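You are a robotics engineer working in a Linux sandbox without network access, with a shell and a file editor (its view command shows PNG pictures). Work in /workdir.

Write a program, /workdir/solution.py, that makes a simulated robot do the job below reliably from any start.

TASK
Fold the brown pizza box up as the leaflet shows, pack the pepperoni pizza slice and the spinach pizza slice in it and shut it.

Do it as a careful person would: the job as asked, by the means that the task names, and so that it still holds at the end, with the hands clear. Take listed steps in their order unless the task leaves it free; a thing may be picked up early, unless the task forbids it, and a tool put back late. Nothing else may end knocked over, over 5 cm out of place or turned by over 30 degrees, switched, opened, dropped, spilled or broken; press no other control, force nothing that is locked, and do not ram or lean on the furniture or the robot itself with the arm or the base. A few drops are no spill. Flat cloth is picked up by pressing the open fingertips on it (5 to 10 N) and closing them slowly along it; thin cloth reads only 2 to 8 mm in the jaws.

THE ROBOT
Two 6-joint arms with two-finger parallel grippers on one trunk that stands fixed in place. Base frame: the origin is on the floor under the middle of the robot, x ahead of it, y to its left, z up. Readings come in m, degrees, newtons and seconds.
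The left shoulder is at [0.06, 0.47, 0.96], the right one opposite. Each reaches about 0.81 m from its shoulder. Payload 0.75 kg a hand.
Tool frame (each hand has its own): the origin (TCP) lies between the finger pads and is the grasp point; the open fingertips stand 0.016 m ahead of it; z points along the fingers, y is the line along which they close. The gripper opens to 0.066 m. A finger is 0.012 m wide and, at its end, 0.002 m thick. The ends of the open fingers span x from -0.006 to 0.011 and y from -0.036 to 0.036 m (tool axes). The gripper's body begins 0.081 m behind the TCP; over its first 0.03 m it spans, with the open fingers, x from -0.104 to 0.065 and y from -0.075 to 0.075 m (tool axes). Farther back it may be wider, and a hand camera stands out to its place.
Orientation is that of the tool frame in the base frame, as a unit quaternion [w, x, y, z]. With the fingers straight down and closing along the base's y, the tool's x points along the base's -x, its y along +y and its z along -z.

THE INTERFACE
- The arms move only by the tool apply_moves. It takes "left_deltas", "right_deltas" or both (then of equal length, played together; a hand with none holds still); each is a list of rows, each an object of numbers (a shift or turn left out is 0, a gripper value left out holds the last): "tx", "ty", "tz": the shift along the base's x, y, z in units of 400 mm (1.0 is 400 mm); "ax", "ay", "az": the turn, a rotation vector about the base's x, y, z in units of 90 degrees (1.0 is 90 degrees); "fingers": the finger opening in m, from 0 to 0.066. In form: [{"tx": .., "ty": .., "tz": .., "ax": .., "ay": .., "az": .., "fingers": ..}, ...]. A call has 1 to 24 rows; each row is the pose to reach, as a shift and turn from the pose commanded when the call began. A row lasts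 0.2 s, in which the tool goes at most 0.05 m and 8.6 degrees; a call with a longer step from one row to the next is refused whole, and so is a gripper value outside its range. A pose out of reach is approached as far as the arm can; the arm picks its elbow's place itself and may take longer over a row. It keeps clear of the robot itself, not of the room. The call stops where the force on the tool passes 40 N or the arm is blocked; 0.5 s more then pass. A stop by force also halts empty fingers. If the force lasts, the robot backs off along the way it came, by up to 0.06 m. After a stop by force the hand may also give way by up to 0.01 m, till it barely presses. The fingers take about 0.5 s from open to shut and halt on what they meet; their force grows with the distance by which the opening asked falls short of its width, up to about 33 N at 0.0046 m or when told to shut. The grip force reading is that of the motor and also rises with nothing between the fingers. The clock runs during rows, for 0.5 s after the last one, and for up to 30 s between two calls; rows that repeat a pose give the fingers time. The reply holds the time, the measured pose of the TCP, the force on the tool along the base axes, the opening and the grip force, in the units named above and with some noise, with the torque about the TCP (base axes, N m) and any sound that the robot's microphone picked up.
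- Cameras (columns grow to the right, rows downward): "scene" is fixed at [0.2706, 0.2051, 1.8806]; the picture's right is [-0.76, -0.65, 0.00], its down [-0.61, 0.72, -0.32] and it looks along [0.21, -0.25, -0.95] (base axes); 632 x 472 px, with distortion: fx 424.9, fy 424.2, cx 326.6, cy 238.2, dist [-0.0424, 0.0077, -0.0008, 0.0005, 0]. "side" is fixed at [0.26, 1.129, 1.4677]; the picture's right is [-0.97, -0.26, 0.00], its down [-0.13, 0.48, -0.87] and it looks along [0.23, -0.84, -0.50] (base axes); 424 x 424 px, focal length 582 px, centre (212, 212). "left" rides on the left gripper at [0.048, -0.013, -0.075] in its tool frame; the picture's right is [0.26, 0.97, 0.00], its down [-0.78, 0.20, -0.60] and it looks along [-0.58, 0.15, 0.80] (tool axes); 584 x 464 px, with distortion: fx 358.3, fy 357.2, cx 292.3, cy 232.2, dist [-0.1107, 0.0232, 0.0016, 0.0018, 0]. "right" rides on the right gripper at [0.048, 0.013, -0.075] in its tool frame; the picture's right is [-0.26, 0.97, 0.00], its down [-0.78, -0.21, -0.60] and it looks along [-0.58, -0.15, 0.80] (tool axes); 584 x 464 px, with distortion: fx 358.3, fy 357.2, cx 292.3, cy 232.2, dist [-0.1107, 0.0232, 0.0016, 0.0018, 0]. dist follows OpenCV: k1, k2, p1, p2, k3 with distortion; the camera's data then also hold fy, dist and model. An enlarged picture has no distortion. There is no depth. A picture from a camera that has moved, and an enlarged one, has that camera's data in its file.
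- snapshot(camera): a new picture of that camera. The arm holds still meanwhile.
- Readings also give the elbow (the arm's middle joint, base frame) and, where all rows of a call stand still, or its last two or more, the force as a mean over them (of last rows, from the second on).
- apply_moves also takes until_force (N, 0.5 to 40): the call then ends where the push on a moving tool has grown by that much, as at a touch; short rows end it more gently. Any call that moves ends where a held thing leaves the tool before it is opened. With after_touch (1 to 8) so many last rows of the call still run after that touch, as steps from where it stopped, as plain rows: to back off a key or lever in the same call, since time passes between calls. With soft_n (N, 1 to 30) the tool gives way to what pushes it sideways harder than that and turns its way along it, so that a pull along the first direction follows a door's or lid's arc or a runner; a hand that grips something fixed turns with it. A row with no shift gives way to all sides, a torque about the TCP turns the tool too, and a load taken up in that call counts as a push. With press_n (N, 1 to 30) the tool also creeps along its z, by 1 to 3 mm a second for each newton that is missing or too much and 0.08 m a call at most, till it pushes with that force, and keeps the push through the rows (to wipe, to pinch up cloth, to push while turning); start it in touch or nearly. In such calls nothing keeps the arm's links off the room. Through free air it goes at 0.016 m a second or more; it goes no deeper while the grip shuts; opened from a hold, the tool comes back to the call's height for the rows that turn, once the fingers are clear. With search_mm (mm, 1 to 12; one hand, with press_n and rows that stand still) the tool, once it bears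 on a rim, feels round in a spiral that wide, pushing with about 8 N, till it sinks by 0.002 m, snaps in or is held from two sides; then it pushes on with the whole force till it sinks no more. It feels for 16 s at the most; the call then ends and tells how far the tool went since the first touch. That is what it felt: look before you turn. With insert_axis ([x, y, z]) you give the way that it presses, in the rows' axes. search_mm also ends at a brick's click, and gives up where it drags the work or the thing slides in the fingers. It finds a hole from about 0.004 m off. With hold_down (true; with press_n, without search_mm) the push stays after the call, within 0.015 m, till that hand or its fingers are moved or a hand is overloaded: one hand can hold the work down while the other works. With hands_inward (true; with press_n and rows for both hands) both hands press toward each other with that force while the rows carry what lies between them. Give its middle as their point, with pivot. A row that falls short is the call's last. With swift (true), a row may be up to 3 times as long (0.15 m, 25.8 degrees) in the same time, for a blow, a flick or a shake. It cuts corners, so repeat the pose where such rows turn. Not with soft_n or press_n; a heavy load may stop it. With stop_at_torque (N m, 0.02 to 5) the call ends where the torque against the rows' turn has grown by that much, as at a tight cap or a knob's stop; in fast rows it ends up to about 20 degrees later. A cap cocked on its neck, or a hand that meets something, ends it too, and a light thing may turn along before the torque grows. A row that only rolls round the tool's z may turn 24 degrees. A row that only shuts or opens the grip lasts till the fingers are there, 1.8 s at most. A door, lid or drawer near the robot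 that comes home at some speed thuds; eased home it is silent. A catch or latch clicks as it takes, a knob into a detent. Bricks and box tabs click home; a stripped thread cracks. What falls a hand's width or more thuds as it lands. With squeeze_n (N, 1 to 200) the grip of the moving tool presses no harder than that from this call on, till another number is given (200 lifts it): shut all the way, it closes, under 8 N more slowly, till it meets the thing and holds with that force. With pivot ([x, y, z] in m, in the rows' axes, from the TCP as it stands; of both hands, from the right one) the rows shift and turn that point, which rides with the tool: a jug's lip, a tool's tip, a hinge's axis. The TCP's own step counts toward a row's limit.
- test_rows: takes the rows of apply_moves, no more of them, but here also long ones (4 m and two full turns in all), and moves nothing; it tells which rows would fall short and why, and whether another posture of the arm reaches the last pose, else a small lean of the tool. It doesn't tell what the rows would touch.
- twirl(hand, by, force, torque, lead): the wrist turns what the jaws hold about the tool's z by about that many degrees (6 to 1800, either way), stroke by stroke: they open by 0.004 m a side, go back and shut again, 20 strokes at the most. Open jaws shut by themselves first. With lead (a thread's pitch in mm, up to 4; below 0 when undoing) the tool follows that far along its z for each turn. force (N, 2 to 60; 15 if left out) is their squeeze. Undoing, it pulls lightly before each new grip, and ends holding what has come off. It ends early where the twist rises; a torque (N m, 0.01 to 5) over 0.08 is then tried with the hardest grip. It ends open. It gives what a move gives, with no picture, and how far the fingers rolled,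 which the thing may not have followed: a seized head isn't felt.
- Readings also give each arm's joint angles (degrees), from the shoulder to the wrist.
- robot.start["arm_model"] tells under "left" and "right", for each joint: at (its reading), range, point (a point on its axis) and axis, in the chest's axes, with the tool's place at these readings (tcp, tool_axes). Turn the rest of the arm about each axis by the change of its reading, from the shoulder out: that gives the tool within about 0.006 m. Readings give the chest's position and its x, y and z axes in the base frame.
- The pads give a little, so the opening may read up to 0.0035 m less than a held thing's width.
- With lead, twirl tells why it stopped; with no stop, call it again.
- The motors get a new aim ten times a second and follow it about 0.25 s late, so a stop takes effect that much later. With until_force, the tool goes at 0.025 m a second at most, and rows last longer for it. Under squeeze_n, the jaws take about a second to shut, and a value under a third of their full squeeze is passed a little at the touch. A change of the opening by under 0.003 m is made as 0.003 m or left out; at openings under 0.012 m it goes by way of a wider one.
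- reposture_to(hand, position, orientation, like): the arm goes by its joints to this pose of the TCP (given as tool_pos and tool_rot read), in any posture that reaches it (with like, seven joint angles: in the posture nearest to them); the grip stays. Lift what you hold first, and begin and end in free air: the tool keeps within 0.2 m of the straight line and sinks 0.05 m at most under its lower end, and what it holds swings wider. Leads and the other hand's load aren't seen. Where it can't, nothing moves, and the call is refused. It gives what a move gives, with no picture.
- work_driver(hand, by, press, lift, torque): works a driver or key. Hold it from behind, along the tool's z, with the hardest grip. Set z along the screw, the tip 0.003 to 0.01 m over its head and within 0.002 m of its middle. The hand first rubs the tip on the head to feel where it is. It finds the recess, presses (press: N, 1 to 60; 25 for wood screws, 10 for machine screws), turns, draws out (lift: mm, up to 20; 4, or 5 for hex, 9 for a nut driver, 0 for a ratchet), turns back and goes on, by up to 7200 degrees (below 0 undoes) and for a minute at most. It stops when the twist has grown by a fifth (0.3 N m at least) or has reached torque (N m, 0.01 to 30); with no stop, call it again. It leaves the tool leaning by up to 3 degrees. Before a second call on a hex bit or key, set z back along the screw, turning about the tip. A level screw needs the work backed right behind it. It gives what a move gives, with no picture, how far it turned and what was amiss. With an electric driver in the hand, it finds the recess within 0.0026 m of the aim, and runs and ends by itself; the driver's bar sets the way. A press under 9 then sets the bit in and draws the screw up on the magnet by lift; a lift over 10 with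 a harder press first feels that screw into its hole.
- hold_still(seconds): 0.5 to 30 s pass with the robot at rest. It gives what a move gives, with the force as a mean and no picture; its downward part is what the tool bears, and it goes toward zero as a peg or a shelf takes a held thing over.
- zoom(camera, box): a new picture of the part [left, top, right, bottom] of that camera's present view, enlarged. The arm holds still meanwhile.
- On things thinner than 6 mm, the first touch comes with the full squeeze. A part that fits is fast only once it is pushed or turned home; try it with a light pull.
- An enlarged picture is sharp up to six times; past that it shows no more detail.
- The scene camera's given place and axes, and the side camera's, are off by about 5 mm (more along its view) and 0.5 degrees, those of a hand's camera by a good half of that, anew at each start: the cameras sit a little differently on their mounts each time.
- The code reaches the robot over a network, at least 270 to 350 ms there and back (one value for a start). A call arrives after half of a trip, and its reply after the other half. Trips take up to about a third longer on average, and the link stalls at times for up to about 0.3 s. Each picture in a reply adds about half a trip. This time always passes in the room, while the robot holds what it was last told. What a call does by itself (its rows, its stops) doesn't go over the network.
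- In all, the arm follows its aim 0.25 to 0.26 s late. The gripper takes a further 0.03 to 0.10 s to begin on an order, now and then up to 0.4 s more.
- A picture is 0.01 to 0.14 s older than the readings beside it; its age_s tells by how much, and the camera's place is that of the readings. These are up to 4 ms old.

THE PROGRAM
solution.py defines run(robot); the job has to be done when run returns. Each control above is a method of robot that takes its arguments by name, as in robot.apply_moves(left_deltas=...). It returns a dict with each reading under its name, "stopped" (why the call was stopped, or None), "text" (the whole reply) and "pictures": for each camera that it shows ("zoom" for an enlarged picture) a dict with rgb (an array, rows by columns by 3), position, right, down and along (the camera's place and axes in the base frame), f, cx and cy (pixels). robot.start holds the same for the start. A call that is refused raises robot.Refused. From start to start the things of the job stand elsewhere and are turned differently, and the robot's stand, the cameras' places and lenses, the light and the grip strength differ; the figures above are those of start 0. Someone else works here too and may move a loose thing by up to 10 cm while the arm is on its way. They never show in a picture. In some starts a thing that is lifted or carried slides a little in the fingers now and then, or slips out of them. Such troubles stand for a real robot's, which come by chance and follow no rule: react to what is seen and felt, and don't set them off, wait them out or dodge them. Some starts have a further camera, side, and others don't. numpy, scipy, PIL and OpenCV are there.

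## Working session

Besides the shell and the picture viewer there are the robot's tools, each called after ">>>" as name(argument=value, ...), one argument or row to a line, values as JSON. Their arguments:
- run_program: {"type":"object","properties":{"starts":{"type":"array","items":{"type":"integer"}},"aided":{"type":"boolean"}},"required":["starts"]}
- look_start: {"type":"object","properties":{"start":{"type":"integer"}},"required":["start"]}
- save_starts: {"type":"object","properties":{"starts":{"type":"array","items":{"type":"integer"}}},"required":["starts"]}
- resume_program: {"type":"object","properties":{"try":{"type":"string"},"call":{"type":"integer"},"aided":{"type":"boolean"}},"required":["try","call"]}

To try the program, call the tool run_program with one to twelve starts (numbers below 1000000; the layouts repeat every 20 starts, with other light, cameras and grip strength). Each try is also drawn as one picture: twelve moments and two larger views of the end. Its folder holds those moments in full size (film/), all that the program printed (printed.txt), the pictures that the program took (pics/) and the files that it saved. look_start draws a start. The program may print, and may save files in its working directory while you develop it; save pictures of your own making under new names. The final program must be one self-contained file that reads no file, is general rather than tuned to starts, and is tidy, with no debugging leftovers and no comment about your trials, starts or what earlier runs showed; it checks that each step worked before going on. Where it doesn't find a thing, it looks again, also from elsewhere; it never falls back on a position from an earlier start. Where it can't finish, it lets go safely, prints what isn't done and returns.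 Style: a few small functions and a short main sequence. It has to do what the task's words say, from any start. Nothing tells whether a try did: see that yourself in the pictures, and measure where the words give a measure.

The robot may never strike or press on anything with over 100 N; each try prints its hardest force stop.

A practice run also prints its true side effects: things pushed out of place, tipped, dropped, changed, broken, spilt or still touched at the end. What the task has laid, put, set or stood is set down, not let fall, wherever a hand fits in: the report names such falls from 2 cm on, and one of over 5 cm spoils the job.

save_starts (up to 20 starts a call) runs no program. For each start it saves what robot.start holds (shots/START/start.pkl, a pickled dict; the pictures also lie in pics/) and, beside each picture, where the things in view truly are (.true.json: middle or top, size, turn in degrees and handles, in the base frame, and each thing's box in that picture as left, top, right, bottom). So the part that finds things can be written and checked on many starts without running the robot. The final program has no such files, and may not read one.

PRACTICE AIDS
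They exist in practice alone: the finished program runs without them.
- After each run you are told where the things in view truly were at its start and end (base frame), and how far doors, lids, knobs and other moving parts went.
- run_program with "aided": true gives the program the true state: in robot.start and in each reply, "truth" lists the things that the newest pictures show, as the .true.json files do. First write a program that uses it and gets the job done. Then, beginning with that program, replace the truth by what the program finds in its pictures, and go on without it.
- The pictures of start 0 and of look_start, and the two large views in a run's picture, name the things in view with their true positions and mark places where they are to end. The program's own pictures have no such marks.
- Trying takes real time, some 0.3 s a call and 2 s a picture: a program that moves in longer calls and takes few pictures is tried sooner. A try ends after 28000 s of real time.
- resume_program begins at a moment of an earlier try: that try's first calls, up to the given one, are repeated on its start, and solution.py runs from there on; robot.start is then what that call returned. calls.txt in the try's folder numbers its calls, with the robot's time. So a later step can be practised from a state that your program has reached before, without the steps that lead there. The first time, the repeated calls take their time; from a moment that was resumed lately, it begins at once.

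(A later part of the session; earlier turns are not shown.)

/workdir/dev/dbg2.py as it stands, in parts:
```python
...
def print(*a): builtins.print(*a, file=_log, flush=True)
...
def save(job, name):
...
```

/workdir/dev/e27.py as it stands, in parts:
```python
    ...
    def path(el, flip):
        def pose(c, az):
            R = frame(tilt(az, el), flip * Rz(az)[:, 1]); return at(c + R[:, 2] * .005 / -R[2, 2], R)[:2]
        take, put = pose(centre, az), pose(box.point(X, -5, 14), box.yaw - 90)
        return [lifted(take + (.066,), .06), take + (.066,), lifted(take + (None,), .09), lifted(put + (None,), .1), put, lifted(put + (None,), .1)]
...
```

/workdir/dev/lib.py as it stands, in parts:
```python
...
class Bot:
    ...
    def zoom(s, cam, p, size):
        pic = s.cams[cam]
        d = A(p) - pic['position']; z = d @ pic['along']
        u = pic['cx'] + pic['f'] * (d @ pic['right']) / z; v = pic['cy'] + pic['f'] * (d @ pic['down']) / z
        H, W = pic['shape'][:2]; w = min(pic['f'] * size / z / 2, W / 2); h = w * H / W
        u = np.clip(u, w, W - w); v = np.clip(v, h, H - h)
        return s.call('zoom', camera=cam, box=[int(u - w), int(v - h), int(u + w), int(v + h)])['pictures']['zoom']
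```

```bash
cd /workdir && for r in 052 053 054 055 057; do echo "== $r"; cat $(find runs/${r}_* -name log.txt) | cut -c1-220; done; cat dev/e25.py
```

```text
== 052
[8] swung: bw=91 f=67 fw=89 iw=93 lbe=90 ls=89 lw=64 l=38 rbe=93 rs=89 rw=64 wt=87 ([0.408, 0.054], -182, 0) l[2 1 2]F[0 0 3]w62 r[-1  0  0]F[ 0 -1 20]w62
[10] free:  ([0.408, 0.054], -182, 0) l[1 1 0]F[-10   6   2]w62 r[1 0 5]F[ 1  0 -5]w62
[14] beside: bw=87 ([0.404, 0.073], -210, 0) l[1 1 0]F[-8  5  3]w62 r[1 1 2]F[ 3 12 -4]w47
[17] pressed: bw=91 l=36 ([0.399, 0.069], -212, 0) l[ 3  3 -2]F[ 22 -11  -2]w62 r[0 2 2]F[-3 -9  1]w0
[20] lower: lw=62 l=43 rw=62 ([0.394, 0.048], -216, 0) l[ 7  4 10]F[-12  11  10]w62 r[-1  1  0]F[0 1 4]w0
[22] low: lbe=94 lw=57 rbe=94 rw=57 ([0.39, 0.036], -217, 0) l[11  6 16]F[ 6  2 14]w63 r[0 1 0]F[0 2 4]w0
[24] left holds: f=62 lbe=97 lw=50 l=47 rbe=97 rw=50 ([0.39, 0.036], -218, 0) l[ 9  2 12]F[ 6  0 10]w62 r[ 0 -1  0]F[ 0  0 -8]w0
SAVED s14 at call 24
== 053
[8] swung: bw=91 f=67 fw=89 iw=93 lbe=90 ls=89 lw=64 l=40 rbe=93 rs=89 rw=64 wt=87 ([0.408, 0.054], -182, 0) l[ 1  0 -2]F[ 5 -1 -1]w62 r[-1  0  0]F[-2 -2 22]w62
[10] free:  ([0.408, 0.054], -182, 0) l[ -1   1 -12]F[12 -5 -3]w62 r[ 0 -1  1]F[ 6  5 -4]w43
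[12] travelled:  ([0.408, 0.054], -182, 0) l[ -1   1 -12]F[11 -5 -3]w62 r[ 0 -2 -4]F[0 0 3]w0
[14] beside:  ([0.408, 0.054], -182, 0) l[ -1   1 -12]F[ 9 -4 -2]w62 r[2 1 1]F[-3 -9  2]w0
[17] pressed: lw=77 l=38 rw=75 ([0.408, 0.053], -183, 0) l[10  9 -1]F[20 -8 -2]w62 r[-13   8   2]F[-7 -9  2]w0
[20] lower: l=42 ([0.411, 0.027], -183, 0) l[16  9 16]F[-2  6 12]w62 r[-9  5  0]F[-1  2  3]w0
[22] low: lbe=93 rw=73 ([0.413, 0.014], -184, 0) l[19  9 29]F[-5 14 24]w63 r[-1  2  0]F[-2  1  4]w0
[24] left holds:  ([0.413, 0.014], -184, 0) l[19  9 28]F[-6 10 21]w63 r[0 1 4]F[ 1  2 -6]w0
SAVED s14 at call 24
== 054
[8] swung: bw=90 f=67 fw=89 iw=93 lbe=90 ls=89 lw=64 l=36 rbe=93 rs=89 rw=64 wt=87 ([0.408, 0.054], -182, 0) l[1 1 0]F[-16   9   1]w62 r[-1  1  0]F[ 2  0 22]w61
[10] free:  ([0.408, 0.054], -182, 0) l[1 1 0]F[-13   7   1]w62 r[-1 -1  1]F[ 7  5 -4]w46
[12] travelled:  ([0.408, 0.054], -182, 0) l[1 1 0]F[-10   5   0]w62 r[ 0 -2 -4]F[0 1 4]w0
[14] beside:  ([0.408, 0.054], -182, 0) l[1 0 0]F[-9  5  2]w62 r[2 1 2]F[-3 -9  2]w0
[19] 128 [-3.1 -2.  -0.9] [ 3.8 -1.8 -0.8] [28. 52. 50. 49. 87. 98.]: lw=108 rw=94 ([0.405, 0.055], -188, 0) l[5 4 1]F[15 -4 -2]w62 r[-8  6  1]F[-5  2  4]w0
[23] 134 [-4.6 -1.7 -2. ] [ 4.8  2.1 -0.8] [ 29.  55.  47.  51.  87. 100.]: lw=112 l=41 rw=89 ([0.4, 0.058], -191, 1) l[3 1 2]F[14 -1  7]w63 r[ 2 -3 -2]F[-3  5 -7]w0
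[27] 140 [-5.7 -2.2 -4.1] [ 4.4  2.3 -1. ] [ 30.  57.  45.  52.  86. 103.]: f=63 l=49 rw=87 ([0.398, 0.061], -193, 4) l[3 0 2]F[21 -5 10]w62 r[ 1 -1 -1]F[-3  4 -6]w0
[31] 147 [-6.1 -2.2 -4.7] [4.8 0.8 2.2] [ 31.  59.  45.  52.  84. 105.]: f=60 lw=109 l=58 ([0.396, 0.063], -194, 5) l[1 0 1]F[-1  6  8]w62 r[-4  0 -4]F[-6 -2 -3]w0
[35] 153 [-5.2 -4.1 -4.8] [6.1 0.1 2.4] [ 31.  60.  46.  53.  82. 108.]: f=53 lw=107 l=67 ([0.391, 0.069], -194, 11) l[ 0  1 -4]F[11  0  8]w62 r[-4  2 -1]F[-8 -4  0]w0
[39] 159 [-3.  -7.  -6.5] [ 8.8  3.1 -3.6] [ 31.  60.  47.  54.  80. 108.]: l=71 ([0.393, 0.069], -195, 12) l[2 3 1]F[ 4 10 14]w62 r[-3  3  4]F[-13  -4  11]w0
[41] left holds: bw=88 lw=105 l=73 ([0.377, 0.06], -202, 18) l[-11 -12   4]F[-4  8 16]w63 r[  8 -10 -15]F[  4   0 -16]w0
SAVED s14 at call 41
== 055
[2] unpinched: bw=91 f=54 fw=89 iw=93 lbe=90 ls=89 lw=87 l=66 rbe=93 rs=89 rw=87 wt=87 ([0.398, 0.069], -196, 0) l[ -4   0 -18]F[-17  10   3]w62 r[ 3 -3 -5]F[ 4 10 -5]w0
[4] right off:  ([0.398, 0.069], -196, 0) l[ -4   0 -18]F[-17   9   3]w62 r[ 4 -3 -4]F[ 2 10 -3]w0
[6] left off:  ([0.398, 0.069], -196, 0) l[ -3  -1 -19]F[-5  2 -2]w62 r[ 3 -5 -4]F[ 1  7 -2]w0
[11] parked:  ([0.398, 0.069], -196, 0) 
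SAVED s15 at call 11
== 057
[3] braced: bw=91 f=54 fw=89 iw=93 lbe=90 ls=89 lw=87 l=66 rs=89 wt=87 ([0.398, 0.069], -196, 0) l[0 0 0]F[-8  4  4]w62
[6] near:  ([0.398, 0.069], -196, 0) l[ 1 -1  0]F[-5  4  4]w62 r[-1  1  1]F[0 1 4]w40
[9] [0. 0. 0.] [0. 0. 0.]:  ([0.398, 0.069], -196, 0) l[ 1 -1  0]F[-5  3  2]w62 r[0 0 1]F[ -8 -10  -1]w40
[11] [0. 0. 0.] [0. 0. 0.]: f=77 ([0.398, 0.069], -196, 0) l[ 2 -1  0]F[-4  3  3]w62 r[ 1 -1  0]F[ -8 -13   1]w40
[15] [-3.3  1.4  2.1] [ 0.6  2.8 -2. ]: f=106 ([0.399, 0.07], -195, 0) l[4 1 0]F[1 1 1]w62 r[ 3 -2  0]F[ -7 -14   3]w40
[18] [-4.7  2.   3.2] [ 0.5  2.7 -2.6]: f=108 l=71 ([0.399, 0.071], -195, 0) l[ 2  2 -1]F[3 1 0]w62 r[1 0 2]F[8 9 0]w40
[20] [-4.7  2.   3.2] [ 0.5  2.7 -2.6]: l=77 ([0.399, 0.071], -195, 0) l[ 1  2 -1]F[ 2  1 -1]w62 r[1 0 1]F[8 8 0]w40
[22] [-4.7  2.   3.2] [ 0.5  2.7 -2.6]: l=81 ([0.399, 0.071], -196, 0) l[ 1  2 -1]F[ 2  2 -1]w62 r[0 0 2]F[6 6 0]w40
[24] [-4.7  2.   3.2] [ 0.5  2.7 -2.6]: f=95 l=83 ([0.399, 0.07], -196, 0) l[ 0  1 -1]F[2 0 0]w62 r[0 2 0]F[-6 -9  3]w44
[28] [-3.3  3.1  4. ] [-0.2 -1.3 -0.4]: l=86 ([0.397, 0.066], -196, 0) l[-3 -1 -1]F[-2  1  0]w62 r[-4  3 -1]F[-4 -3  2]w55
[31] [-2.6  3.1  4.1] [ 0.2 -1.4 -0.8]: f=91 l=90 ([0.397, 0.066], -196, 0) l[-2 -1 -1]F[-2  1  1]w62 r[-2  2  1]F[-6 -6  4]w55
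[34] off:  ([0.397, 0.066], -196, 0) l[0 1 1]F[11 -4 -5]w62 r[-1  2  2]F[-1  1 -5]w55
[41] pressed: f=89 l=92 ([0.397, 0.065], -196, 0) r[-2 -2 -6]F[ 2  4 15]w60
[46] end:  ([0.397, 0.065], -196, 0) 
def raise_lid(b, box, hand='left'):
    def path(flip):
        def under(total):
            R, t = box.set(folds={'back wall': min(total, 89), 'lid': max(total - 89, 0)}).place('lid'); el = np.clip(total + 8, 55, 78)
            tool = lean(box, 90, el, False) @ Rz(90 - 90 * flip); depth = .03 * (total < el)
            return at(t + R @ A([109, -312 if depth else -283, -1.5]) / 1000 + depth * tool[:, 2], tool, .066, np.sign(tool[:, 1] @ Rz(box.yaw) @ A([0, -1, 0])))
        p, R, *rest = under(0); away = Rz(box.yaw) @ A([0, -.015, 0])
        return [(p + away - .09 * R[:, 2], R, *rest), (p + away - .003 * UP, R, *rest)], [under(a) for a in range(0, 136, 15)], [under(a) for a in (115, 95, 75, 60)]
    paths = [path(1), path(-1)]
    approach, rising, back = paths[begin(b, hand, *(sum(p, []) for p in paths))]
    b.move(**{hand: approach}, step=.02); show(b); b.snap(hand)
    b.move(**{hand: rising[:3]}, step=.015); show(b); peek(b, box.point(0, -150, 80), .5)
    b.move(**{hand: rising[3:5]}, step=.02); peek(b, box.point(0, -150, 80), .5); b.move(**{hand: rising[5:]}, step=.02, hold=15); show(b); peek(b, box.point(0, -100, 80), .5)
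    b.move(**{hand: back}, step=.025); b.move(**{hand: lifted(back[-1], 0, .09)})

def crease(b, box, hand, panel, xy, directions, over, lids=({}, {})):
    """takes a panel of the raised lid by its faces and folds it"""
    def path(along, flip):
        def pose(f, a): return at(*box.set(folds={n: box.folds[n] + f * (v - box.folds[n]) for n, v in lids[0].items()}).hold(panel, a, xy, along, flip))
        return [pose(0, box.folds[panel])] + [pose(min(1, 2 * f), f * over) for f in np.linspace(.1, 1, 10)] + [pose(1 - f, over * (1 - .4 * f)) for f in (.33, .67, 1)]
    path = grasp(b, hand, 200, *(path(along, flip) for along in directions for flip in (1, -1)))
    b.move(**{hand: path[:10]}, degrees=6, step=.02, hold=15); show(b, 'bent'); peek(b, box.point(0, -150, 120), .4)
    b.move(**{hand: path[10:]}, degrees=6, step=.02); release(b, hand, .02); box.folds[panel] = .58 * over

def run(robot):
    b,k=restore(robot,BLOB); box=Box(); box.__dict__=k['box']; box=box.set((.405,.054),-183,{'front wall':90,'wall top':88,'inner wall':92,'left side':89,'right side':89})
    press(b,'right',box.point(-15,93,51),lean(box,-90,60),.06,12)
    box.folds['right back ear']=80; fold_ear(b,box,'left','right back ear',168); look(b,box)
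    raise_lid(b,box); box.folds.update({'back wall':48,'lid':22}); look(b,box); save(b,'s10',box=box.__dict__)
    for side,j in (('left',1),('right',-1)):
        crease(b,box,'left',side+' lid wing',(j*107,-286),[(-j*s,1) for s in (.25,.45)],115); look(b,box)
    save(b,'s11',box=box.__dict__)
    crease(b,box,'left','lid flap',(35,-339),[(-s,1) for s in (0,.5,1)],120,({'back wall':25,'lid':8},)); look(b,box)
    let_go(b,'right'); park(b,'right'); park(b,'left'); look(b,box); save(b,'s12',box=box.__dict__)
```

```bash
cd /workdir && python3 - <<'E'
from PIL import Image
import glob
fs=[glob.glob(f'runs/058*/pics/{n}_zoom.png')[0] for n in (430,433,435)]
ims=[Image.open(f) for f in fs]; print(ims[0].size)
w,h=ims[0].size
W=Image.new('RGB',(1600,1200))
for i,m in enumerate(ims): W.paste(m.crop((0,0,w,h//2)).resize((800,400),Image.LANCZOS),(0,400*i))
fs=sorted(glob.glob('runs/054*/pics/*zoom.png')); print(fs)
for i,f in enumerate(fs[4:7]): m=Image.open(f); W.paste(m.crop((0,0,w,h//2)).resize((800,400),Image.LANCZOS),(800,400*i))
W.save('pics/m.png')
E
```

```text
(424, 424)
['runs/054_start12/pics/417_zoom.png', 'runs/054_start12/pics/425_zoom.png', 'runs/054_start12/pics/427_zoom.png', 'runs/054_start12/pics/429_zoom.png', 'runs/054_start12/pics/431_zoom.png', 'runs/054_start12/pics/437_zoom.png', 'runs/054_start12/pics/441_zoom.png', 'runs/054_start12/pics/445_zoom.png', 'runs/054_start12/pics/449_zoom.png', 'runs/054_start12/pics/453_zoom.png', 'runs/054_start12/pics/457_zoom.png', 'runs/054_start12/pics/459_zoom.png']
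```

View /workdir/pics/m.png

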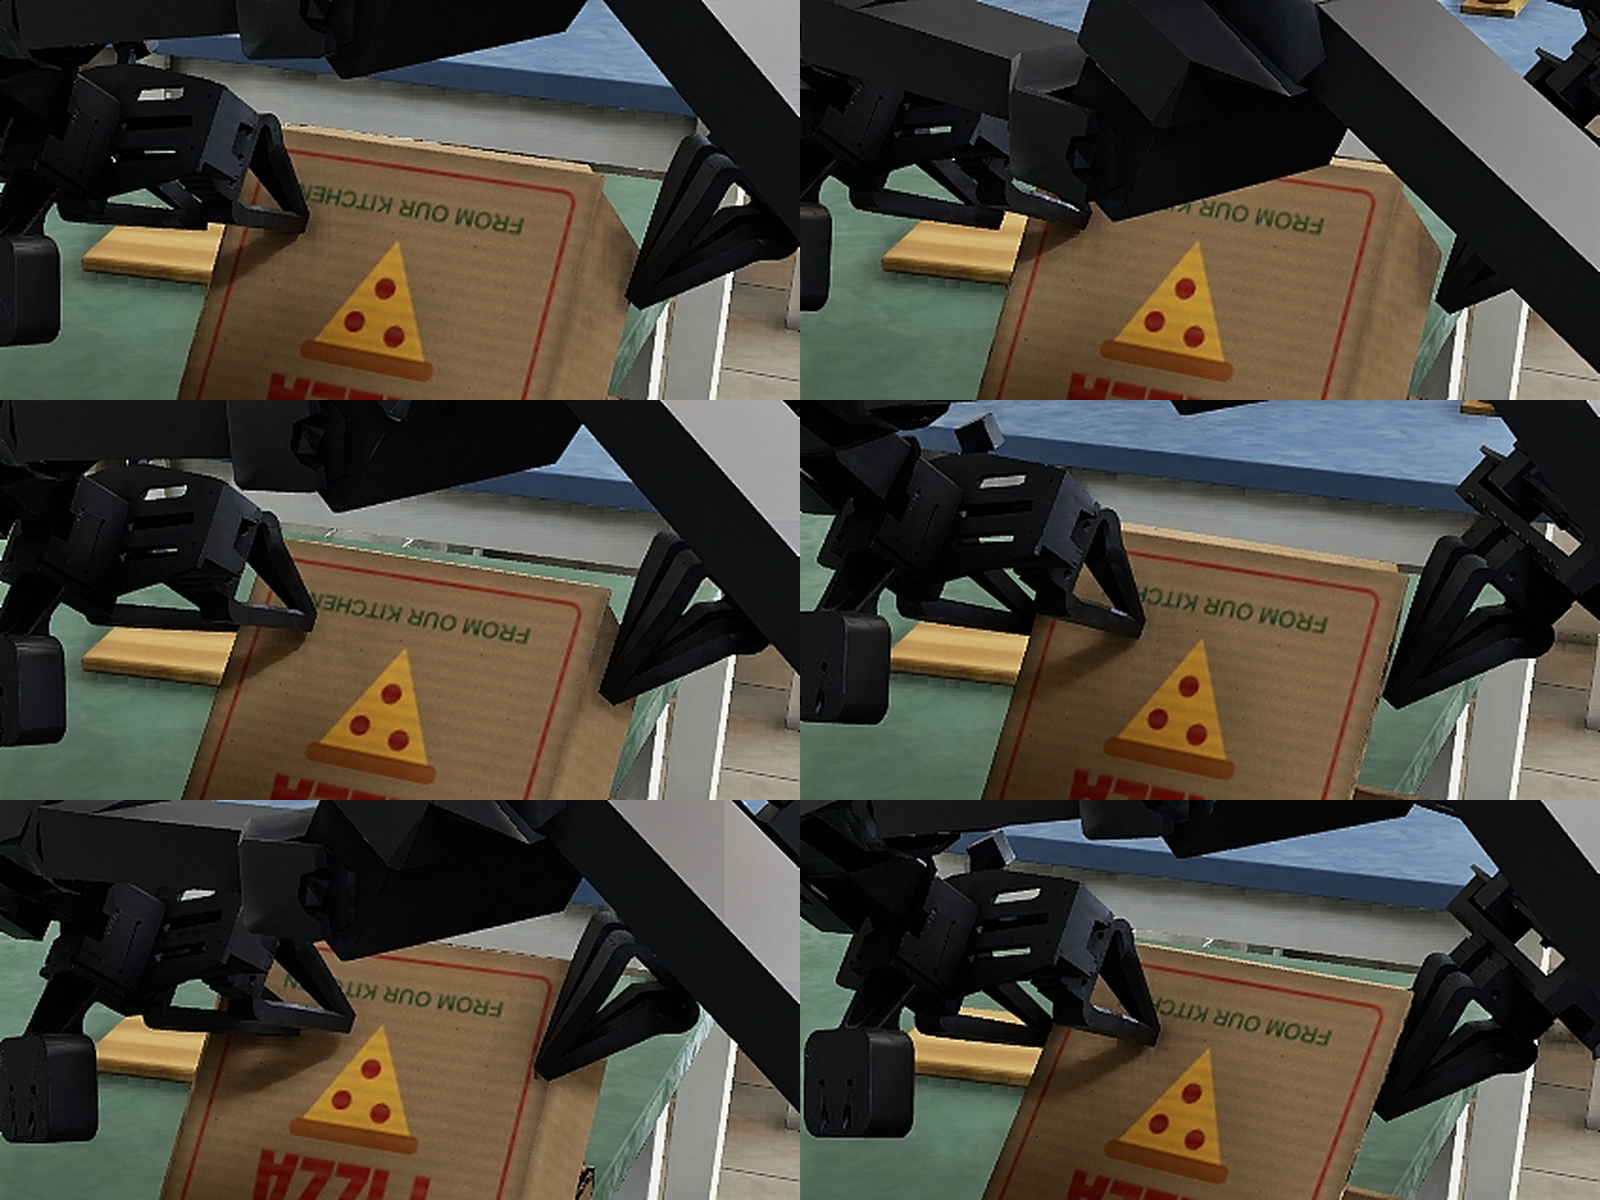

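```bash
cd /workdir && cat dev/off2.py dev/mock2.py && python3 - <<'E'
import numpy as np, cv2, json
from PIL import Image
im=np.array(Image.open('shots/12/pics/000_right.png').convert('RGB')) if __import__('os').path.exists('shots/12/pics/000_right.png') else np.array(Image.open('start0/pics/000_right.png').convert('RGB'))
cam=np.array([.048,.013,-.075]); right=np.array([-.26,.97,0]); along=np.array([-.58,-.15,.8]); right/=np.linalg.norm(right); along-=right*(along@right); along/=np.linalg.norm(along); down=np.cross(along,right)
K=np.array([[358.3,0,291.8],[0,357.2,231.7],[0,0,1]]); D=np.array([-.1107,.0232,.0016,.0018,0])
outs=[]
for y in (.033,-.033):
    X,Z=np.meshgrid(np.arange(-40,40,.15),np.arange(25,-70,-.15)); P=np.dstack([X/1000,X*0+y,Z/1000])-cam
    Pc=P@np.c_[right,down,along]
    uv=cv2.projectPoints(Pc.reshape(-1,3),np.zeros(3),np.zeros(3),K,D)[0].reshape(*X.shape,2).astype('f4')
    o=cv2.remap((255*(im/255)**.55).astype('u1'),uv[...,0],uv[...,1],cv2.INTER_CUBIC); o[(abs(Pc[...,0]/Pc[...,2])>1.1)|(abs(Pc[...,1]/Pc[...,2])>1)]=0
    for x in range(-30,31,10): cv2.line(o,(int((x+40)/.15),0),(int((x+40)/.15),999),(255,255,0),1)
    for z in range(-64,17,10): cv2.line(o,(0,int((25-z)/.15)),(999,int((25-z)/.15)),(255,0,0),1)
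    outs.append(o)
h=outs[0].shape[0]; big=np.zeros((h,584,3),'u1'); big[:464]=im
Image.fromarray(np.hstack(outs+[big])).save('pics/m.png')
E
```

```text
import os,sys,glob,json,pickle,time
for _f in ('a_arm','b_box','c_sight'): exec(compile(open(f'/workdir/src/{_f}.py').read(),_f,'exec'))
np.set_printoptions(precision=3,suppress=True,linewidth=200)
def load(f):
    f=f[:-4] if f.endswith('.png') else f
    pic=json.load(open(f+'.json')); pic['rgb']=cv2.imread(f+'.png')[...,::-1]; return pic
def mont(ims,cols,w,name='/workdir/pics/m.png'):
    h=w*3//4; W=np.zeros((h*-(-len(ims)//cols),w*cols,3),'u1')
    for i,m in enumerate(ims):
        k=min(w/m.shape[1],h/m.shape[0]); m=cv2.resize(m,None,fx=k,fy=k,interpolation=cv2.INTER_AREA if k<1 else cv2.INTER_CUBIC)[:h,:w]
        W[h*(i//cols):h*(i//cols)+m.shape[0],w*(i%cols):w*(i%cols)+m.shape[1]]=m
    cv2.imwrite(name,W[...,::-1])
def draw(v,thing,text=''):
    im=np.ascontiguousarray(np.clip(np.moveaxis(v.rgb,0,2)-8,0,255).astype('u1')); im[v.robot>0,2]=110
    w,n=outline(v,thing)
    for p in v.project(w@np.vstack(thing.solids())): cv2.circle(im,tuple(np.round(p*4).astype(int)),5,(255,0,255),-1,shift=2)
    cv2.putText(im,text,(5,36),0,1.2,(255,255,0),2); return im
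def things(s): return {t['name']:t for t in json.load(open(f'/workdir/shots/{s}/pics/000_scene.true.json'))['things']}
#!/usr/bin/env python3
"""kinematic dry run of solution.py"""
import os,sys,pickle,builtins,json,time,numpy as np
os.chdir('/tmp'); G={'__name__':'sol'}; import types; M=types.ModuleType('sol'); sys.modules['sol']=M; G=M.__dict__
exec(compile(open('/workdir/solution.py').read(),'/workdir/solution.py','exec'),G)
G['print']=builtins.print; G['MOCK']=True
for n in ('mark','true_look','save'): G[n]=lambda *a,**k: {}
Body,Hand,Arm,Pose=G['Body'],G['Hand'],G['Arm'],G['Pose']
from scipy.spatial.transform import Rotation
SPH=np.array([(0,y,-.096,.025) for y in(-.06,-.02,.02,.06)]+[(-.045,0,-.096,.03),(-.08,0,-.096,.03),(.048,0,-.085,.03),(0,0,-.14,.04),(0,0,-.2,.04),(0,0,-.05,.03),(0,0,-.01,.015)])
last={}; seen=set(); N=[0,0]
def call(s,name,sent,**k):
    N[0]+=1
    for h in s.hands:
        h.sent=sent.get(h,h.sent)
        if name=='reposture_to' and k['hand']==h.name:
            h.joints=np.delete(k['like'],2); h.reading=Pose(*h.chain(h.joints)[:2]); last[h.name]=h.reading.p+SPH[:,:3]@h.reading.R.T
        if h.name+'_deltas' in k:
            N[1]+=len(k[h.name+'_deltas']); h.joints=h.q; h.reading=Pose(*h.chain(h.q)[:2]); h.width=max(h.aim.fingers,.002) if h.aim.fingers or not 3<k.get('squeeze_n',0)<6 else .05
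    s.heard+='heard: click, click'
Body.call=call
cmd=Arm.command
def command(s,pose):
    last[s.name]=pose.p+SPH[:,:3]@pose.R.T
    if len(last)==2:
        d=(np.linalg.norm(last['left'][:,None]-last['right'],axis=2)-SPH[:,3]-SPH[:,3,None]).min()
        if d<.03 and (k:=('h',round(d*100))) not in seen: seen.add(k); print('NEAR HAND',s.name,pose.p,round(d*1000))
    return cmd(s,pose)
Arm.command=command
post=Arm.posture; begin=Hand.begin; S=[]
def posture(s,*a): r=post(s,*a); S.append(round(float(r[0]),1)); return r
def beg(s,ways):
    S.clear()
    try: return begin(s,ways)
    finally:
        if max(S)<1 or 'v' in sys.argv: print('posture',sys._getframe(1).f_code.co_name,sys._getframe(2).f_code.co_name,s.name,S,s.q.round())
Arm.posture=posture; Hand.begin=beg
n=int(os.environ.get('S',12))
class R: Refused=KeyError; start=pickle.load(open(f'/workdir/shots/{n}/start.pkl','rb'))|{'truth':json.load(open(f'/workdir/shots/{n}/pics/000_scene.true.json'))['things']}
if os.path.exists('/workdir/dev/mockeyes.py'): exec(open('/workdir/dev/mockeyes.py').read())
t0=time.time(); G['run'](R); print('mock ok',N,round(time.time()-t0),'s')
```

View /workdir/pics/m.png

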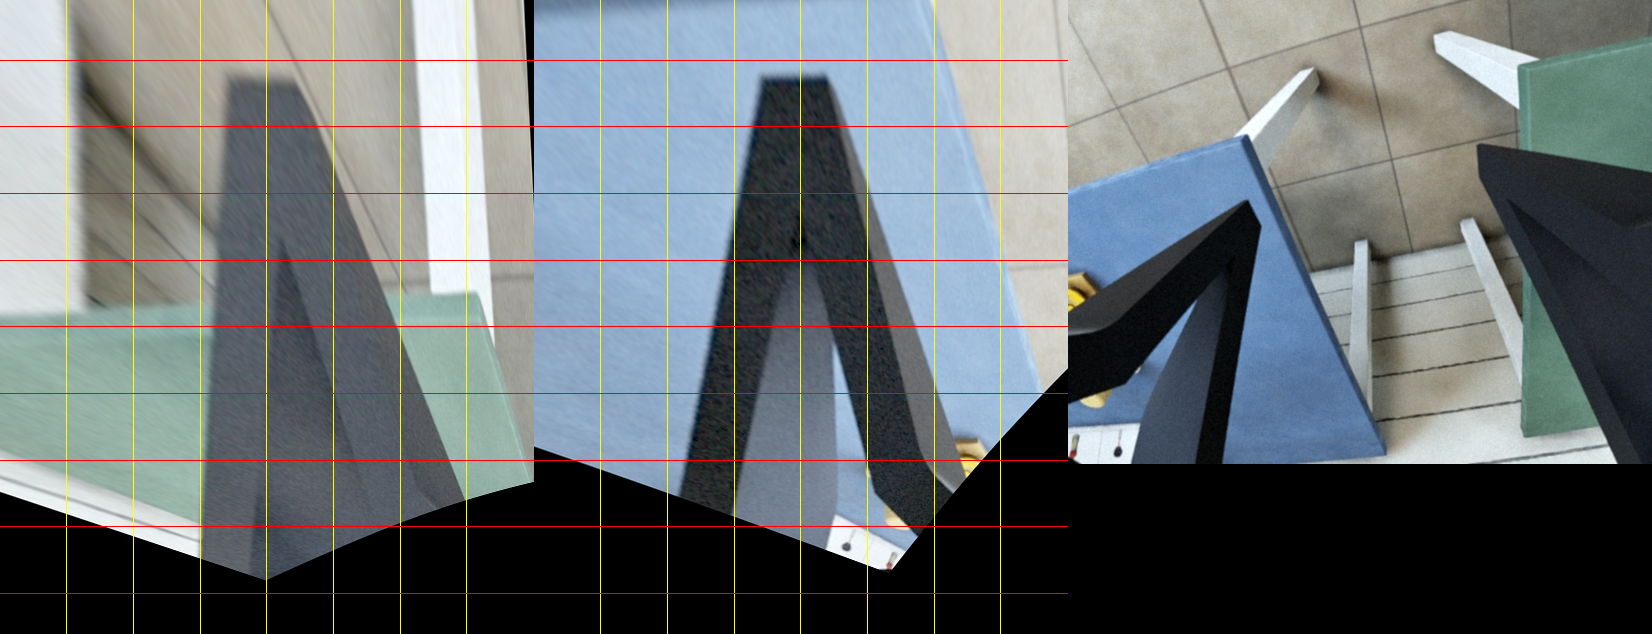

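```bash
cd /workdir
cat dev/job.py; for e in 18 20 22 23; do echo "#### e$e"; cat dev/e$e.py; done; sed -n '/^def at/,/^$/p;/^def lifted/,/^$/p;/^def tilt/,/^$/p' dev/lib.py
```

```text
EDGE = 0.35
CLEAR = 0.88
class Box:
    def __init__(s): s.c, s.yaw, s.folds = A([0, 0, TABLE]), 0., {n: 0. for n in PANELS if n != 'base'}
    def set(s, c=None, yaw=None, folds={}):
        new = Box(); new.c, new.yaw, new.folds = s.c if c is None else A([c[0], c[1], TABLE]), s.yaw if yaw is None else yaw, s.folds | folds
        return new
    def place(s, panel='base'):
        R, t = placed(s.folds)[panel]
        return Rz(s.yaw) @ R, s.c + Rz(s.yaw) @ t
    def point(s, X, Y, Z=0.): return s.c + Rz(s.yaw) @ A([X, Y, Z]) / 1000
    def hold(s, panel, angle, xy, along, flip):
        """the pose of fingers that lie on both faces of a panel at this angle, their tips at xy, pointing along"""
        R, t = s.set(folds={panel: angle}).place(panel)
        return t + R @ A([*xy, 0]) / 1000, frame(R @ A([*along, 0]), flip * R[:, 2])

def look(b, box, tag=''):
    t = peek(b, box.point(0, -85, 20), .7, 'scene', tag)
    if 'brown pizza box' in t: box.c, B = boxframe(t); box.yaw += (angle_of(B)[2] - box.yaw + 180) % 360 - 180
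    box.folds.update(angles(b.reply))
    t = peek(b, box.point(0, -20, 20), .3, 'scene', tag); box.folds.update(angles(b.reply))

def lifted(pose, dz, back=0.): return (pose[0] + dz * UP - back * pose[1][:, 2],) + tuple(pose[1:3]) + (np.zeros(3),)

def begin(b, hand, *options):
    """goes to the start of the path, among these, that suits the arm best"""
    arm = b.arms[hand]
    options = [[lifted(path[0], max(0, CLEAR - path[0][0][2]))] + path for path in options]
    if arm.pos[2] < CLEAR - .005: b.reach(**{hand: (arm.pos + (CLEAR - arm.pos[2]) * UP,)})
    (score, joints), k = max(((arm.posture(path), k) for k, path in enumerate(options)), key=lambda x: x[0][0])
    if score < 1: print('posture', hand, k, round(score, 2))
    if joints is None: raise Failed('out of reach')
    b.travel(hand, options[k][0], joints)
    return k

def drag(b, box, shift):
    R = frame(-UP, Rz(box.yaw) @ A([1, 0, 0]))
    down = at(box.point(0, 0, 3), R, .04)
    b.reach(left=[lifted(down, .03), lifted(down, .01)], step=.02); b.touch('left', TABLE + .003)
    push = A([0, 0, -7])
    b.move(left=[down[:3] + (push,), (down[0] + shift, R, None, push + 3 * unit(shift))], step=.012); show(b, 'drag', ['left'])
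    b.reach(left=lifted((b.left.pos, R, None), .1)); box.c = box.c + shift

def side_path(box, name, flip, Y, over):
    k = 1 if 'left' in name else -1
    grip = lambda a, X=97.5: box.hold(name, a, (k * X, Y), (-k, 0), flip)
    R = grip(45)[1]
    def beside(a, el, depth, gap, w):
        R = grip(el)[1]
        return at(grip(a, 139.6)[0] + depth * R[:, 2] - flip * gap * R[:, 1], R, w, -flip)
    approach = [beside(0, el, depth, .009, .066) for el, depth in ((75, -.07), (75, -.02), (72, .004), (65, .015), (55, .026))]
    closing = [beside(a, 45, .042, gap, w) for a, w, gap in ((0, .066, .008), (0, .046, .002), (8, .036, .002), (16, .026, .002), (26, .015, .002))] + [at(*grip(45))]
    return approach, closing, [at(*grip(a)) for a in np.linspace(45, over, 12)]

def fold_side(b, box, name, Y=-40, over=115, places=[]):
    j = 1 if 'left' in name else -1
    def more(flip, slant):
        grip = lambda a, place=box: at(*place.hold(name, a, (j * 116, Y), (-j, j * slant), flip))
        return [grip(a) for a in (65, 95, 115, 135, 148)], [grip(a) for a in (125, 105, 85)] + [grip(90, place) for place in places]
    paths = [side_path(box, name, flip, Y, over) + more(flip, slant) for flip in (1, -1) for slant in (0, .3)]
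    k = begin(b, 'left', *(sum(p, []) for p in paths)); approach, closing, bending, tilting, back = paths[k]
    b.reach(left=approach[1]); show(b, '', ['left'])
    b.move(left=approach[2:] + closing[:1], step=.012); show(b, '', ['left'])
    b.move(left=closing, step=.004, hold=3, options=dict(squeeze_n=24)); show(b, 'shut', ['left'])
    b.move(left=bending + bending[3:4], degrees=5)
    b.move(left=(None, None, .016), hold=2); b.move(left=tilting[0][:2], step=.01, hold=1); b.move(left=(None, None, 0.), hold=4, options=dict(squeeze_n=200))
    b.move(left=tilting, degrees=5, hold=20); show(b, 'bent', ['left']); peek(b, tilting[0][0], .3)
    b.move(left=back, step=.02, degrees=5)
    release(b, 'left', .04); box.folds[name] = 82
    if places: box.c, box.yaw = places[-1].c, places[-1].yaw

def turning(box, to, n=12):
    """places of the blank on its way round, its middle keeping near the table's edge"""
    start, end = box.point(0, -85), to.point(0, -85)
    for f in np.linspace(0, 1, n + 1):
        yaw = box.yaw + f * (to.yaw - box.yaw); middle = start + f * (end - start)
        middle[0] += (EDGE + .03 - middle[0]) * min(1, 4 * f, 4 - 4 * f)
        yield box.set(middle + Rz(yaw) @ A([0, .085, 0]), yaw)

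def park(b, hand):
    k = 1 if hand == 'left' else -1
    begin(b, hand, [(A([.3, k * .6, 1.]), DOWN, None)])

def grasp(b, hand, squeeze, *options, aside=np.zeros(3)):
    """takes a panel between the fingers, at the first pose of the path that suits the arm best, and returns the rest of it"""
    k = begin(b, hand, *([lifted(path[0], 0, .07)] + path for path in options)); path = options[k]
    down = path[0][0] + aside, path[0][1], .056
    b.reach(**{hand: lifted(down, 0, .05)}); b.snap(hand)
    if not b.move(**{hand: [down, path[0][:2]]}, step=.02): raise Failed('blocked')
    show(b, 'down', [hand])
    b.move(**{hand: (None, None, 0.)}, options=dict(squeeze_n=squeeze), hold=4); show(b, 'shut', [hand])
    return path[1:]

def release(b, hand, width=.03):
    arm = b.arms[hand]
    b.move(**{hand: (None, None, width)}, hold=2)
    b.reach(**{hand: lifted(arm.goal + (None,), 0, .06)}, step=.025)

def slide(b, box, hand, wall, Y, places):
    k = 1 if 'left' in wall else -1
    path = grasp(b, hand, 24, *([at(*place.hold(wall, a, (k * 108, Y), (-k, 0), flip)) for a, place in [(82, box)] + [(96, p) for p in places]] for flip in (1, -1)))
    b.move(**{hand: path}, step=.02, degrees=5, hold=1); show(b, 'slid', [hand])
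    release(b, hand, .05); box.c, box.yaw = places[-1].c, places[-1].yaw

def fold_ear(b, box, hand, ear, over=150):
    k, j = 1 if 'left' in ear else -1, 1 if 'front' in ear else -1
    folds = box.folds; box = box.set(folds={ear.split()[0] + ' side': 88})
    angles = [box.folds[ear]] + list(np.linspace(box.folds[ear] + 5, over, 15)) + list(np.linspace(over, .58 * over, 5))
    path = grasp(b, hand, 24, *([at(*box.hold(ear, a, (k * 118, j * 130), (-k, 0), flip)) for a in angles] for flip in (1, -1)), aside=Rz(box.yaw) @ A([k * .011, 0, 0]))
    b.move(**{hand: path[:15]}, degrees=7.5, hold=14); show(b, 'bent', [hand]); peek(b, path[0][0], .4)
    b.move(**{hand: path[15:]}, degrees=6)
    release(b, hand, .02); folds[ear] = .58 * over

def viewpoint(target, az, height=.17):
    x = -A([np.cos(np.radians(az)), np.sin(np.radians(az)), 0])
    return A(target) + height * UP + (height + .01) * .72 * x, frame(-UP, np.cross(-UP, x)), .066

def both_ways(path):
    return path, [(p, R @ Rz(180), *rest) for p, R, *rest in path]

def press(b, hand, point, R, width, force, flips=2):
    """holds the card down with the fingertips"""
    down = at(point, R, width)
    paths = both_ways([lifted(down, .07), lifted(down, .015), down])[:flips]
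    path = paths[begin(b, hand, *paths)]
    b.move(**{hand: path[:2]}); b.move(**{hand: [path[2], path[2][:3] + (-force * UP,)]}, step=.008); show(b, 'press', [hand])

def let_go(b, hand):
    arm = b.arms[hand]
    b.move(**{hand: [arm.goal + (None, np.zeros(3)), lifted(arm.goal + (None,), .08)]}, step=.025)

def lean(box, az, el, across=True):
    """fingers that point toward this bearing on the box, side by side or one over the other"""
    z = Rz(box.yaw) @ tilt(az, el); y = Rz(box.yaw + az) @ A([0, 1, 0])
    return frame(z, y if across else np.cross(y, z))

def prong(box, point, el, gap, flip, outer):
    """one of two fingers that stand one behind the other, leaning toward the front, with its tip at this point"""
    R = lean(box, -90, el, False) @ Rz(90 - 90 * flip)
    return at(point, R, gap / 1000, np.sign(R[:, 1] @ Rz(box.yaw) @ A([0, outer, 0])))

def raise_front(b, box, X=68):
    def path(flip):
        def under(a):
            R, t = box.set(folds={'front wall': a}).place('front wall'); el = np.clip(a, 45, 60)
            depth = 25 * (a < 50)
            return prong(box, t + R @ A([X, 197 if depth else 175, -1.5]) / 1000 + depth / 1000 * lean(box, -90, el)[:, 2], el, 66, flip, 1)
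        return [prong(box, box.point(X, Y, Z), el, 66, flip, 1) for Y, Z, el in ((217, 70, 62), (217, 15, 56), (213, -12, 48), (186, -25, 45))], [under(a) for a in (0, 15, 30, 45, 60, 75, 90)]
    paths = [path(1), path(-1)]
    approach, rising = paths[begin(b, 'right', *(sum(p, []) for p in paths))]
    b.move(right=approach[:2]); b.snap('right')
    b.move(right=approach[2:], step=.012); show(b, '', ['right']); peek(b, box.point(0, 140, 20), .3)
    b.move(right=rising[:3], step=.01); show(b, '', ['right']); peek(b, box.point(0, 140, 20), .3)
    b.move(right=rising[3:], step=.012, hold=15); show(b); peek(b, box.point(0, 90, 40), .3)
    b.move(right=[rising[5], rising[4], rising[3], lifted(rising[3], .02, .05)], step=.02)

def roll_over(b, box, X=0):
    def path(flip):
        def face(a, psi, el, gap, off=1.5):
            R, t = box.set(folds={'front wall': a, 'wall top': min(psi - 25, 90), 'inner wall': max(psi - 90, 25)}).place('inner wall')
            return prong(box, t + R @ A([X, 182, -off]) / 1000, el, gap, flip, -1)
        first = face(45, 55, 65, 60, 15)
        return [lifted(first, .07), first], [face(*r) for r in ((52, 66, 65, 60), (66, 72, 65, 60), (80, 80, 65, 58), (88, 92, 65, 52), (90, 105, 67, 46), (90, 120, 70, 41), (90, 135, 75, 34), (90, 150, 80, 26), (90, 165, 86, 18), (90, 180, 90, 12))]
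    paths = [path(1), path(-1)]
    rising, rolling = paths[begin(b, 'right', *(p + q for p, q in paths))]
    b.move(right=rising)
    for i in range(0, 10, 2): b.move(right=rolling[i:i + 2], step=.005); show(b, str(i), ['right']); peek(b, box.point(0, 90, 40), .3); b.snap('left')
    b.move(right=(None, None, 0.), options=dict(squeeze_n=30), hold=4); show(b, 'pinched'); peek(b, box.point(0, 90, 40), .3); b.snap('left')
    let_go(b, 'left')
    release(b, 'right', .04)

def shove(b, box, hand, shift):
    arm = b.arms[hand]
    b.move(**{hand: [(None, None, None, arm.push + 4 * unit(shift)), (arm.goal[0] + shift,), (None, None, None, arm.push)]}, step=.015); show(b, 'shoved', [hand])
    box.c = box.c + shift

def strip_path(box, flip, X, el=52):
    def grip(a, psi=0, Y=165):
        return box.set(folds={'front wall': a, 'wall top': psi / 5}).hold('inner wall', psi * .8, (X, Y), (0, -1), flip)
    def beside(a, el, depth, gap, w):
        R = grip(el)[1]
        return at(grip(0, a, 197)[0] + depth * R[:, 2] - flip * gap * R[:, 1], R, w, -flip)
    approach = [beside(0, e, depth, .009, .066) for e, depth in ((75, -.07), (75, -.02), (72, .004), (65, .015), (58, .023))]
    closing = [beside(a, el, depth, gap, w) for a, depth, w, gap in ((0, .03, .066, .008), (0, .03, .05, .002), (10, .032, .038, .002), (20, .032, .027, .002), (32, .032, .016, .002))] + [at(*grip(10, el - 10))]
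    rising = [at(*grip(a, p)) for a, p in ((25, 32), (40, 25), (60, 18), (75, 15), (89, 12))]
    rolling = [at(*grip(a, p)) for a, p in ((70, 40), (50, 60), (30, 80), (15, 102))]
    return approach, closing, rising, rolling, [at(*grip(a, p)) for a, p in ((30, 75), (45, 55))]

def fold_strip(b, box, X=55):
    paths = [strip_path(box, flip, X) for flip in (1, -1)]
    approach, closing, rising, rolling, back = paths[begin(b, 'right', *(sum(p, []) for p in paths))]
    b.move(right=approach[1]); b.move(right=approach[2:] + closing[:1], step=.012); show(b, '', ['right'])
    b.move(right=closing, step=.004, hold=3, options=dict(squeeze_n=200)); show(b, 'shut', ['right']); peek(b, box.point(0, 120, 30), .3)
    b.move(right=rising, degrees=5, step=.015, hold=15); show(b, 'risen', ['right']); peek(b, box.point(0, 120, 30), .3)
    b.move(right=rolling, degrees=5, step=.015, hold=18); show(b, 'rolled', ['right']); peek(b, box.point(0, 120, 30), .3)
    b.move(right=back, degrees=5); release(b, 'right', .03); peek(b, box.point(0, 120, 30), .3)
#### e18
def run(robot):
    b=Bot(robot); box=Box(); t=truth(robot.start); box.c,B=boxframe(t); box.yaw=angle_of(B)[2]
    begin(b,'right',[viewpoint(box.point(0,-230),90)]); calflat(b,'right',box.c,B)
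    park(b,'right')
    begin(b,'left',[viewpoint(box.point(0,0),-90)]); calflat(b,'left',box.c,B)
    begin(b,'left',[at(box.point(0,0,60),frame(-UP,Rz(box.yaw)@A([1,0,0])),.04)])
    drag(b,box,A([.44-box.c[0],0,0])); look(b,box)
    fold_side(b,box,'right side'); look(b,box)
    slide(b,box,'left','right side',-50,list(turning(box,box.set((.442,.19),-182),14)))
    park(b,'left'); look(b,box); save(b,'s3',box=box.__dict__)
    fold_side(b,box,'left side',Y=-10,places=[box.set((.39,.22),-180)])
    park(b,'left'); look(b,box); save(b,'s4',box=box.__dict__)
    for side,X in (('right',70),('left',-70)):
        press(b,'right',box.point(X,185,3),lean(box,-90,50,False),0.,5)
        for ear in ('front','back'): fold_ear(b,box,'left',f'{side} {ear} ear',152)
        let_go(b,'right')
    park(b,'right'); look(b,box); save(b,'s5',box=box.__dict__)
    press(b,'left',box.point(0,-50,3),lean(box,90,72)@Rz(180),.045,10,1)
    raise_front(b,box)
    shove(b,box,'left',A([.40,.07,TABLE])-box.c); look(b,box); save(b,'s6',box=box.__dict__)
    roll_over(b,box); park(b,'right'); park(b,'left'); look(b,box); save(b,'s7',box=box.__dict__)
#### e20
def run(robot):
    b,k=restore(robot,BLOB); box=Box(); box.__dict__=k['box']
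    slide(b,box,'left','left side',-20,[box.set((.39,.15),-184),box.set((.40,.05),-188)]); park(b,'left'); look(b,box)
    press(b,'left',box.point(0,-55,3),lean(box,90,72)@Rz(180),.045,9,1); save(b,'s6',box=box.__dict__)
    fold_strip(b,box); save(b,'s7',box=box.__dict__)
    roll_over(b,box); park(b,'right'); park(b,'left'); look(b,box); save(b,'s8',box=box.__dict__)
#### e22
def strip_path(box, flip, X):
    def slant(el): return box.hold('front wall', el, (X, 0), (0, -1), flip)[1]
    def beside(a, el, depth, gap, X=X):
        return at(box.hold('front wall', a, (X, 197), (0, -1), flip)[0] + depth * slant(el)[:, 2] - flip * gap * slant(el)[:, 1], slant(el), .066, -flip)
    def corner(a, top, gap=.013, Y=139):
        R, t = box.set(folds={'front wall': a}).place('front wall')
        return at(t + R @ A([10, Y, 1.5]) / 1000, slant(a + top + 10 - top / 20), gap, flip)
    approach = [beside(0, e, depth, .009) for e, depth in ((75, -.07), (75, -.02), (72, .004), (65, .015), (58, .023))]
    lifting = [beside(a, 55, depth, gap) for a, depth, gap in ((0, .03, .008), (0, .03, .002), (10, .034, .002), (20, .04, .002), (32, .044, .002))]
    rising = [beside(45, 60, .046, .002, 30), beside(60, 72, .05, .002, 10), corner(78, 0, .02), corner(89, 0)]
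    creasing = [corner(a, top) for a, top in ((55, 0), (28, 10), (22, 30), (20, 50), (18, 72), (16, 92))]
    return approach, lifting, rising, creasing, [corner(30, 70), corner(46, 48)]

def fold_strip(b, box, X=55):
    paths = [strip_path(box, flip, X) for flip in (1, -1)]
    approach, lifting, rising, creasing, back = paths[begin(b, 'right', *(sum(p, []) for p in paths))]
    def tag(push=0): show(b, f'{np.round(push, 1)} {b.right.fingers:.3f}', ['right']); peek(b, box.point(0, 110, 40), .25)
    b.move(right=approach[1]); b.move(right=approach[2:] + lifting[:1], step=.012)
    b.move(right=lifting + rising, degrees=5, step=.008, hold=15); tag()
    b.move(right=creasing[:2], degrees=5, step=.01); tag()
    b.follow('right', creasing[2:], 10, tag); b.move(right=(None,), hold=12); tag(); b.snap('right')
    b.move(right=[p[:3] + (0 * UP,) for p in back], degrees=5); release(b, 'right', .02); tag()

def roll_over(b, box, X=-5):
    def path(flip):
        def face(a, top, inner, el, clear, off=1.5, Y=186):
            now = box.set(folds={'front wall': a, 'wall top': top, 'inner wall': inner})
            R, t = now.place('inner wall'); tip = t + R @ A([X, Y, -off]) / 1000
            R, t = now.place('wall top'); out = np.cross(Rz(box.yaw)[:, 0], lean(box, -90, el)[:, 2])
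            gap = (t + R @ A([X, 144.6, 0]) / 1000 - tip) @ out * 1000 + 1.5
            return prong(box, tip - UP * np.interp(inner, (40, 80), (0, .005)), el, np.clip(gap + clear, 0, 66), flip, -1)
        first = face(42, 42, 2, 65, 70, 15)
        return [lifted(first, .07), first], [face(*r) for r in ((54, 48, 4, 65, 70), (70, 54, 6, 65, 70), (82, 58, 9, 66, 60), (89, 60, 12, 68, 40), (89, 70, 14, 70, 30), (89, 80, 15, 72, 25), (89, 85, 20, 75, 20), (89, 85, 30, 78, 15), (89, 87, 38, 80, 10), (89, 88, 48, 82, 6), (89, 89, 58, 85, 3), (89, 90, 68, 88, 1), (89, 90, 78, 90, 0), (90, 90, 88, 90, 0))]
    paths = [path(1), path(-1)]
    rising, rolling = paths[begin(b, 'right', *(p + q for p, q in paths))]
    b.move(right=rising); b.move(right=rolling[:2], step=.005)
    def tag(push=0): show(b, f'{np.round(push, 1)} {b.right.fingers:.3f}', ['right']); peek(b, box.point(0, 90, 40), .25)
    b.follow('right', rolling[2:], 14, tag)
    let_go(b, 'left')
    b.move(right=(None, None, 0.), options=dict(squeeze_n=30), hold=4); tag(); save(b,'s8',box=box.__dict__)
    for F in (10,17,24): b.move(right=(None,None,None,-F*UP),hold=4); tag(F)
    b.move(right=(None, None, .03, np.zeros(3)), hold=3); tag()
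    release(b, 'right', .05)
def run(robot):
    b,k=restore(robot,BLOB); box=Box(); box.__dict__=k['box']
    fold_strip(b,box); box=box.set((.400,.052),-186); save(b,'s7',box=box.__dict__)
    roll_over(b,box); park(b,'right'); park(b,'left'); look(b,box); save(b,'s9',box=box.__dict__)
#### e23
def run(robot):
    b,k=restore(robot,BLOB); box=Box(); box.__dict__=k['box']; box=box.set((.405,.056),-183)
    for a in b.arms.values(): a.read(robot.start); a.restart()
    park(b,'left')
    press(b,'right',box.point(-10,93,53),lean(box,-90,90),.05,4)
    for F in (8,14,20,26,0):
        b.move(right=(None,None,None,-F*UP),hold=8); show(b,str(F),['right']); peek(b, box.point(0, 90, 10), .22)
    let_go(b,'right'); park(b,'right'); peek(b, box.point(0, 90, 10), .22); save(b,'s9',box=box.__dict__)
def tilt(az, el):
    az, el = np.radians([az, el]); return A([np.cos(el) * np.cos(az), np.cos(el) * np.sin(az), -np.sin(el)])
DOWN = np.diag([-1., 1, -1])
UP = A([0, 0, 1])
TABLE = 0.74
TIP = 0.016
JOINTS = [0, 1, 3, 4, 5, 6]
SAG = A([0, 2.3, 1.7, 2, 1, 0])
LAG = A([[.12, .15, .35, .2, .22, .15], [0, 1.4, .35, .5, .6, 0]])
STIFF = A([72., 220, 170, 60, 65, 12])

def at(p, R, f=0., side=0, push=(0, 0, 0)):
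    """pose that puts the finger tip (side -1/+1: that finger's pad, 0: middle) at p"""
    return A(p) - R @ A([0, side * f / 2, TIP]), R, f, A(push)
```

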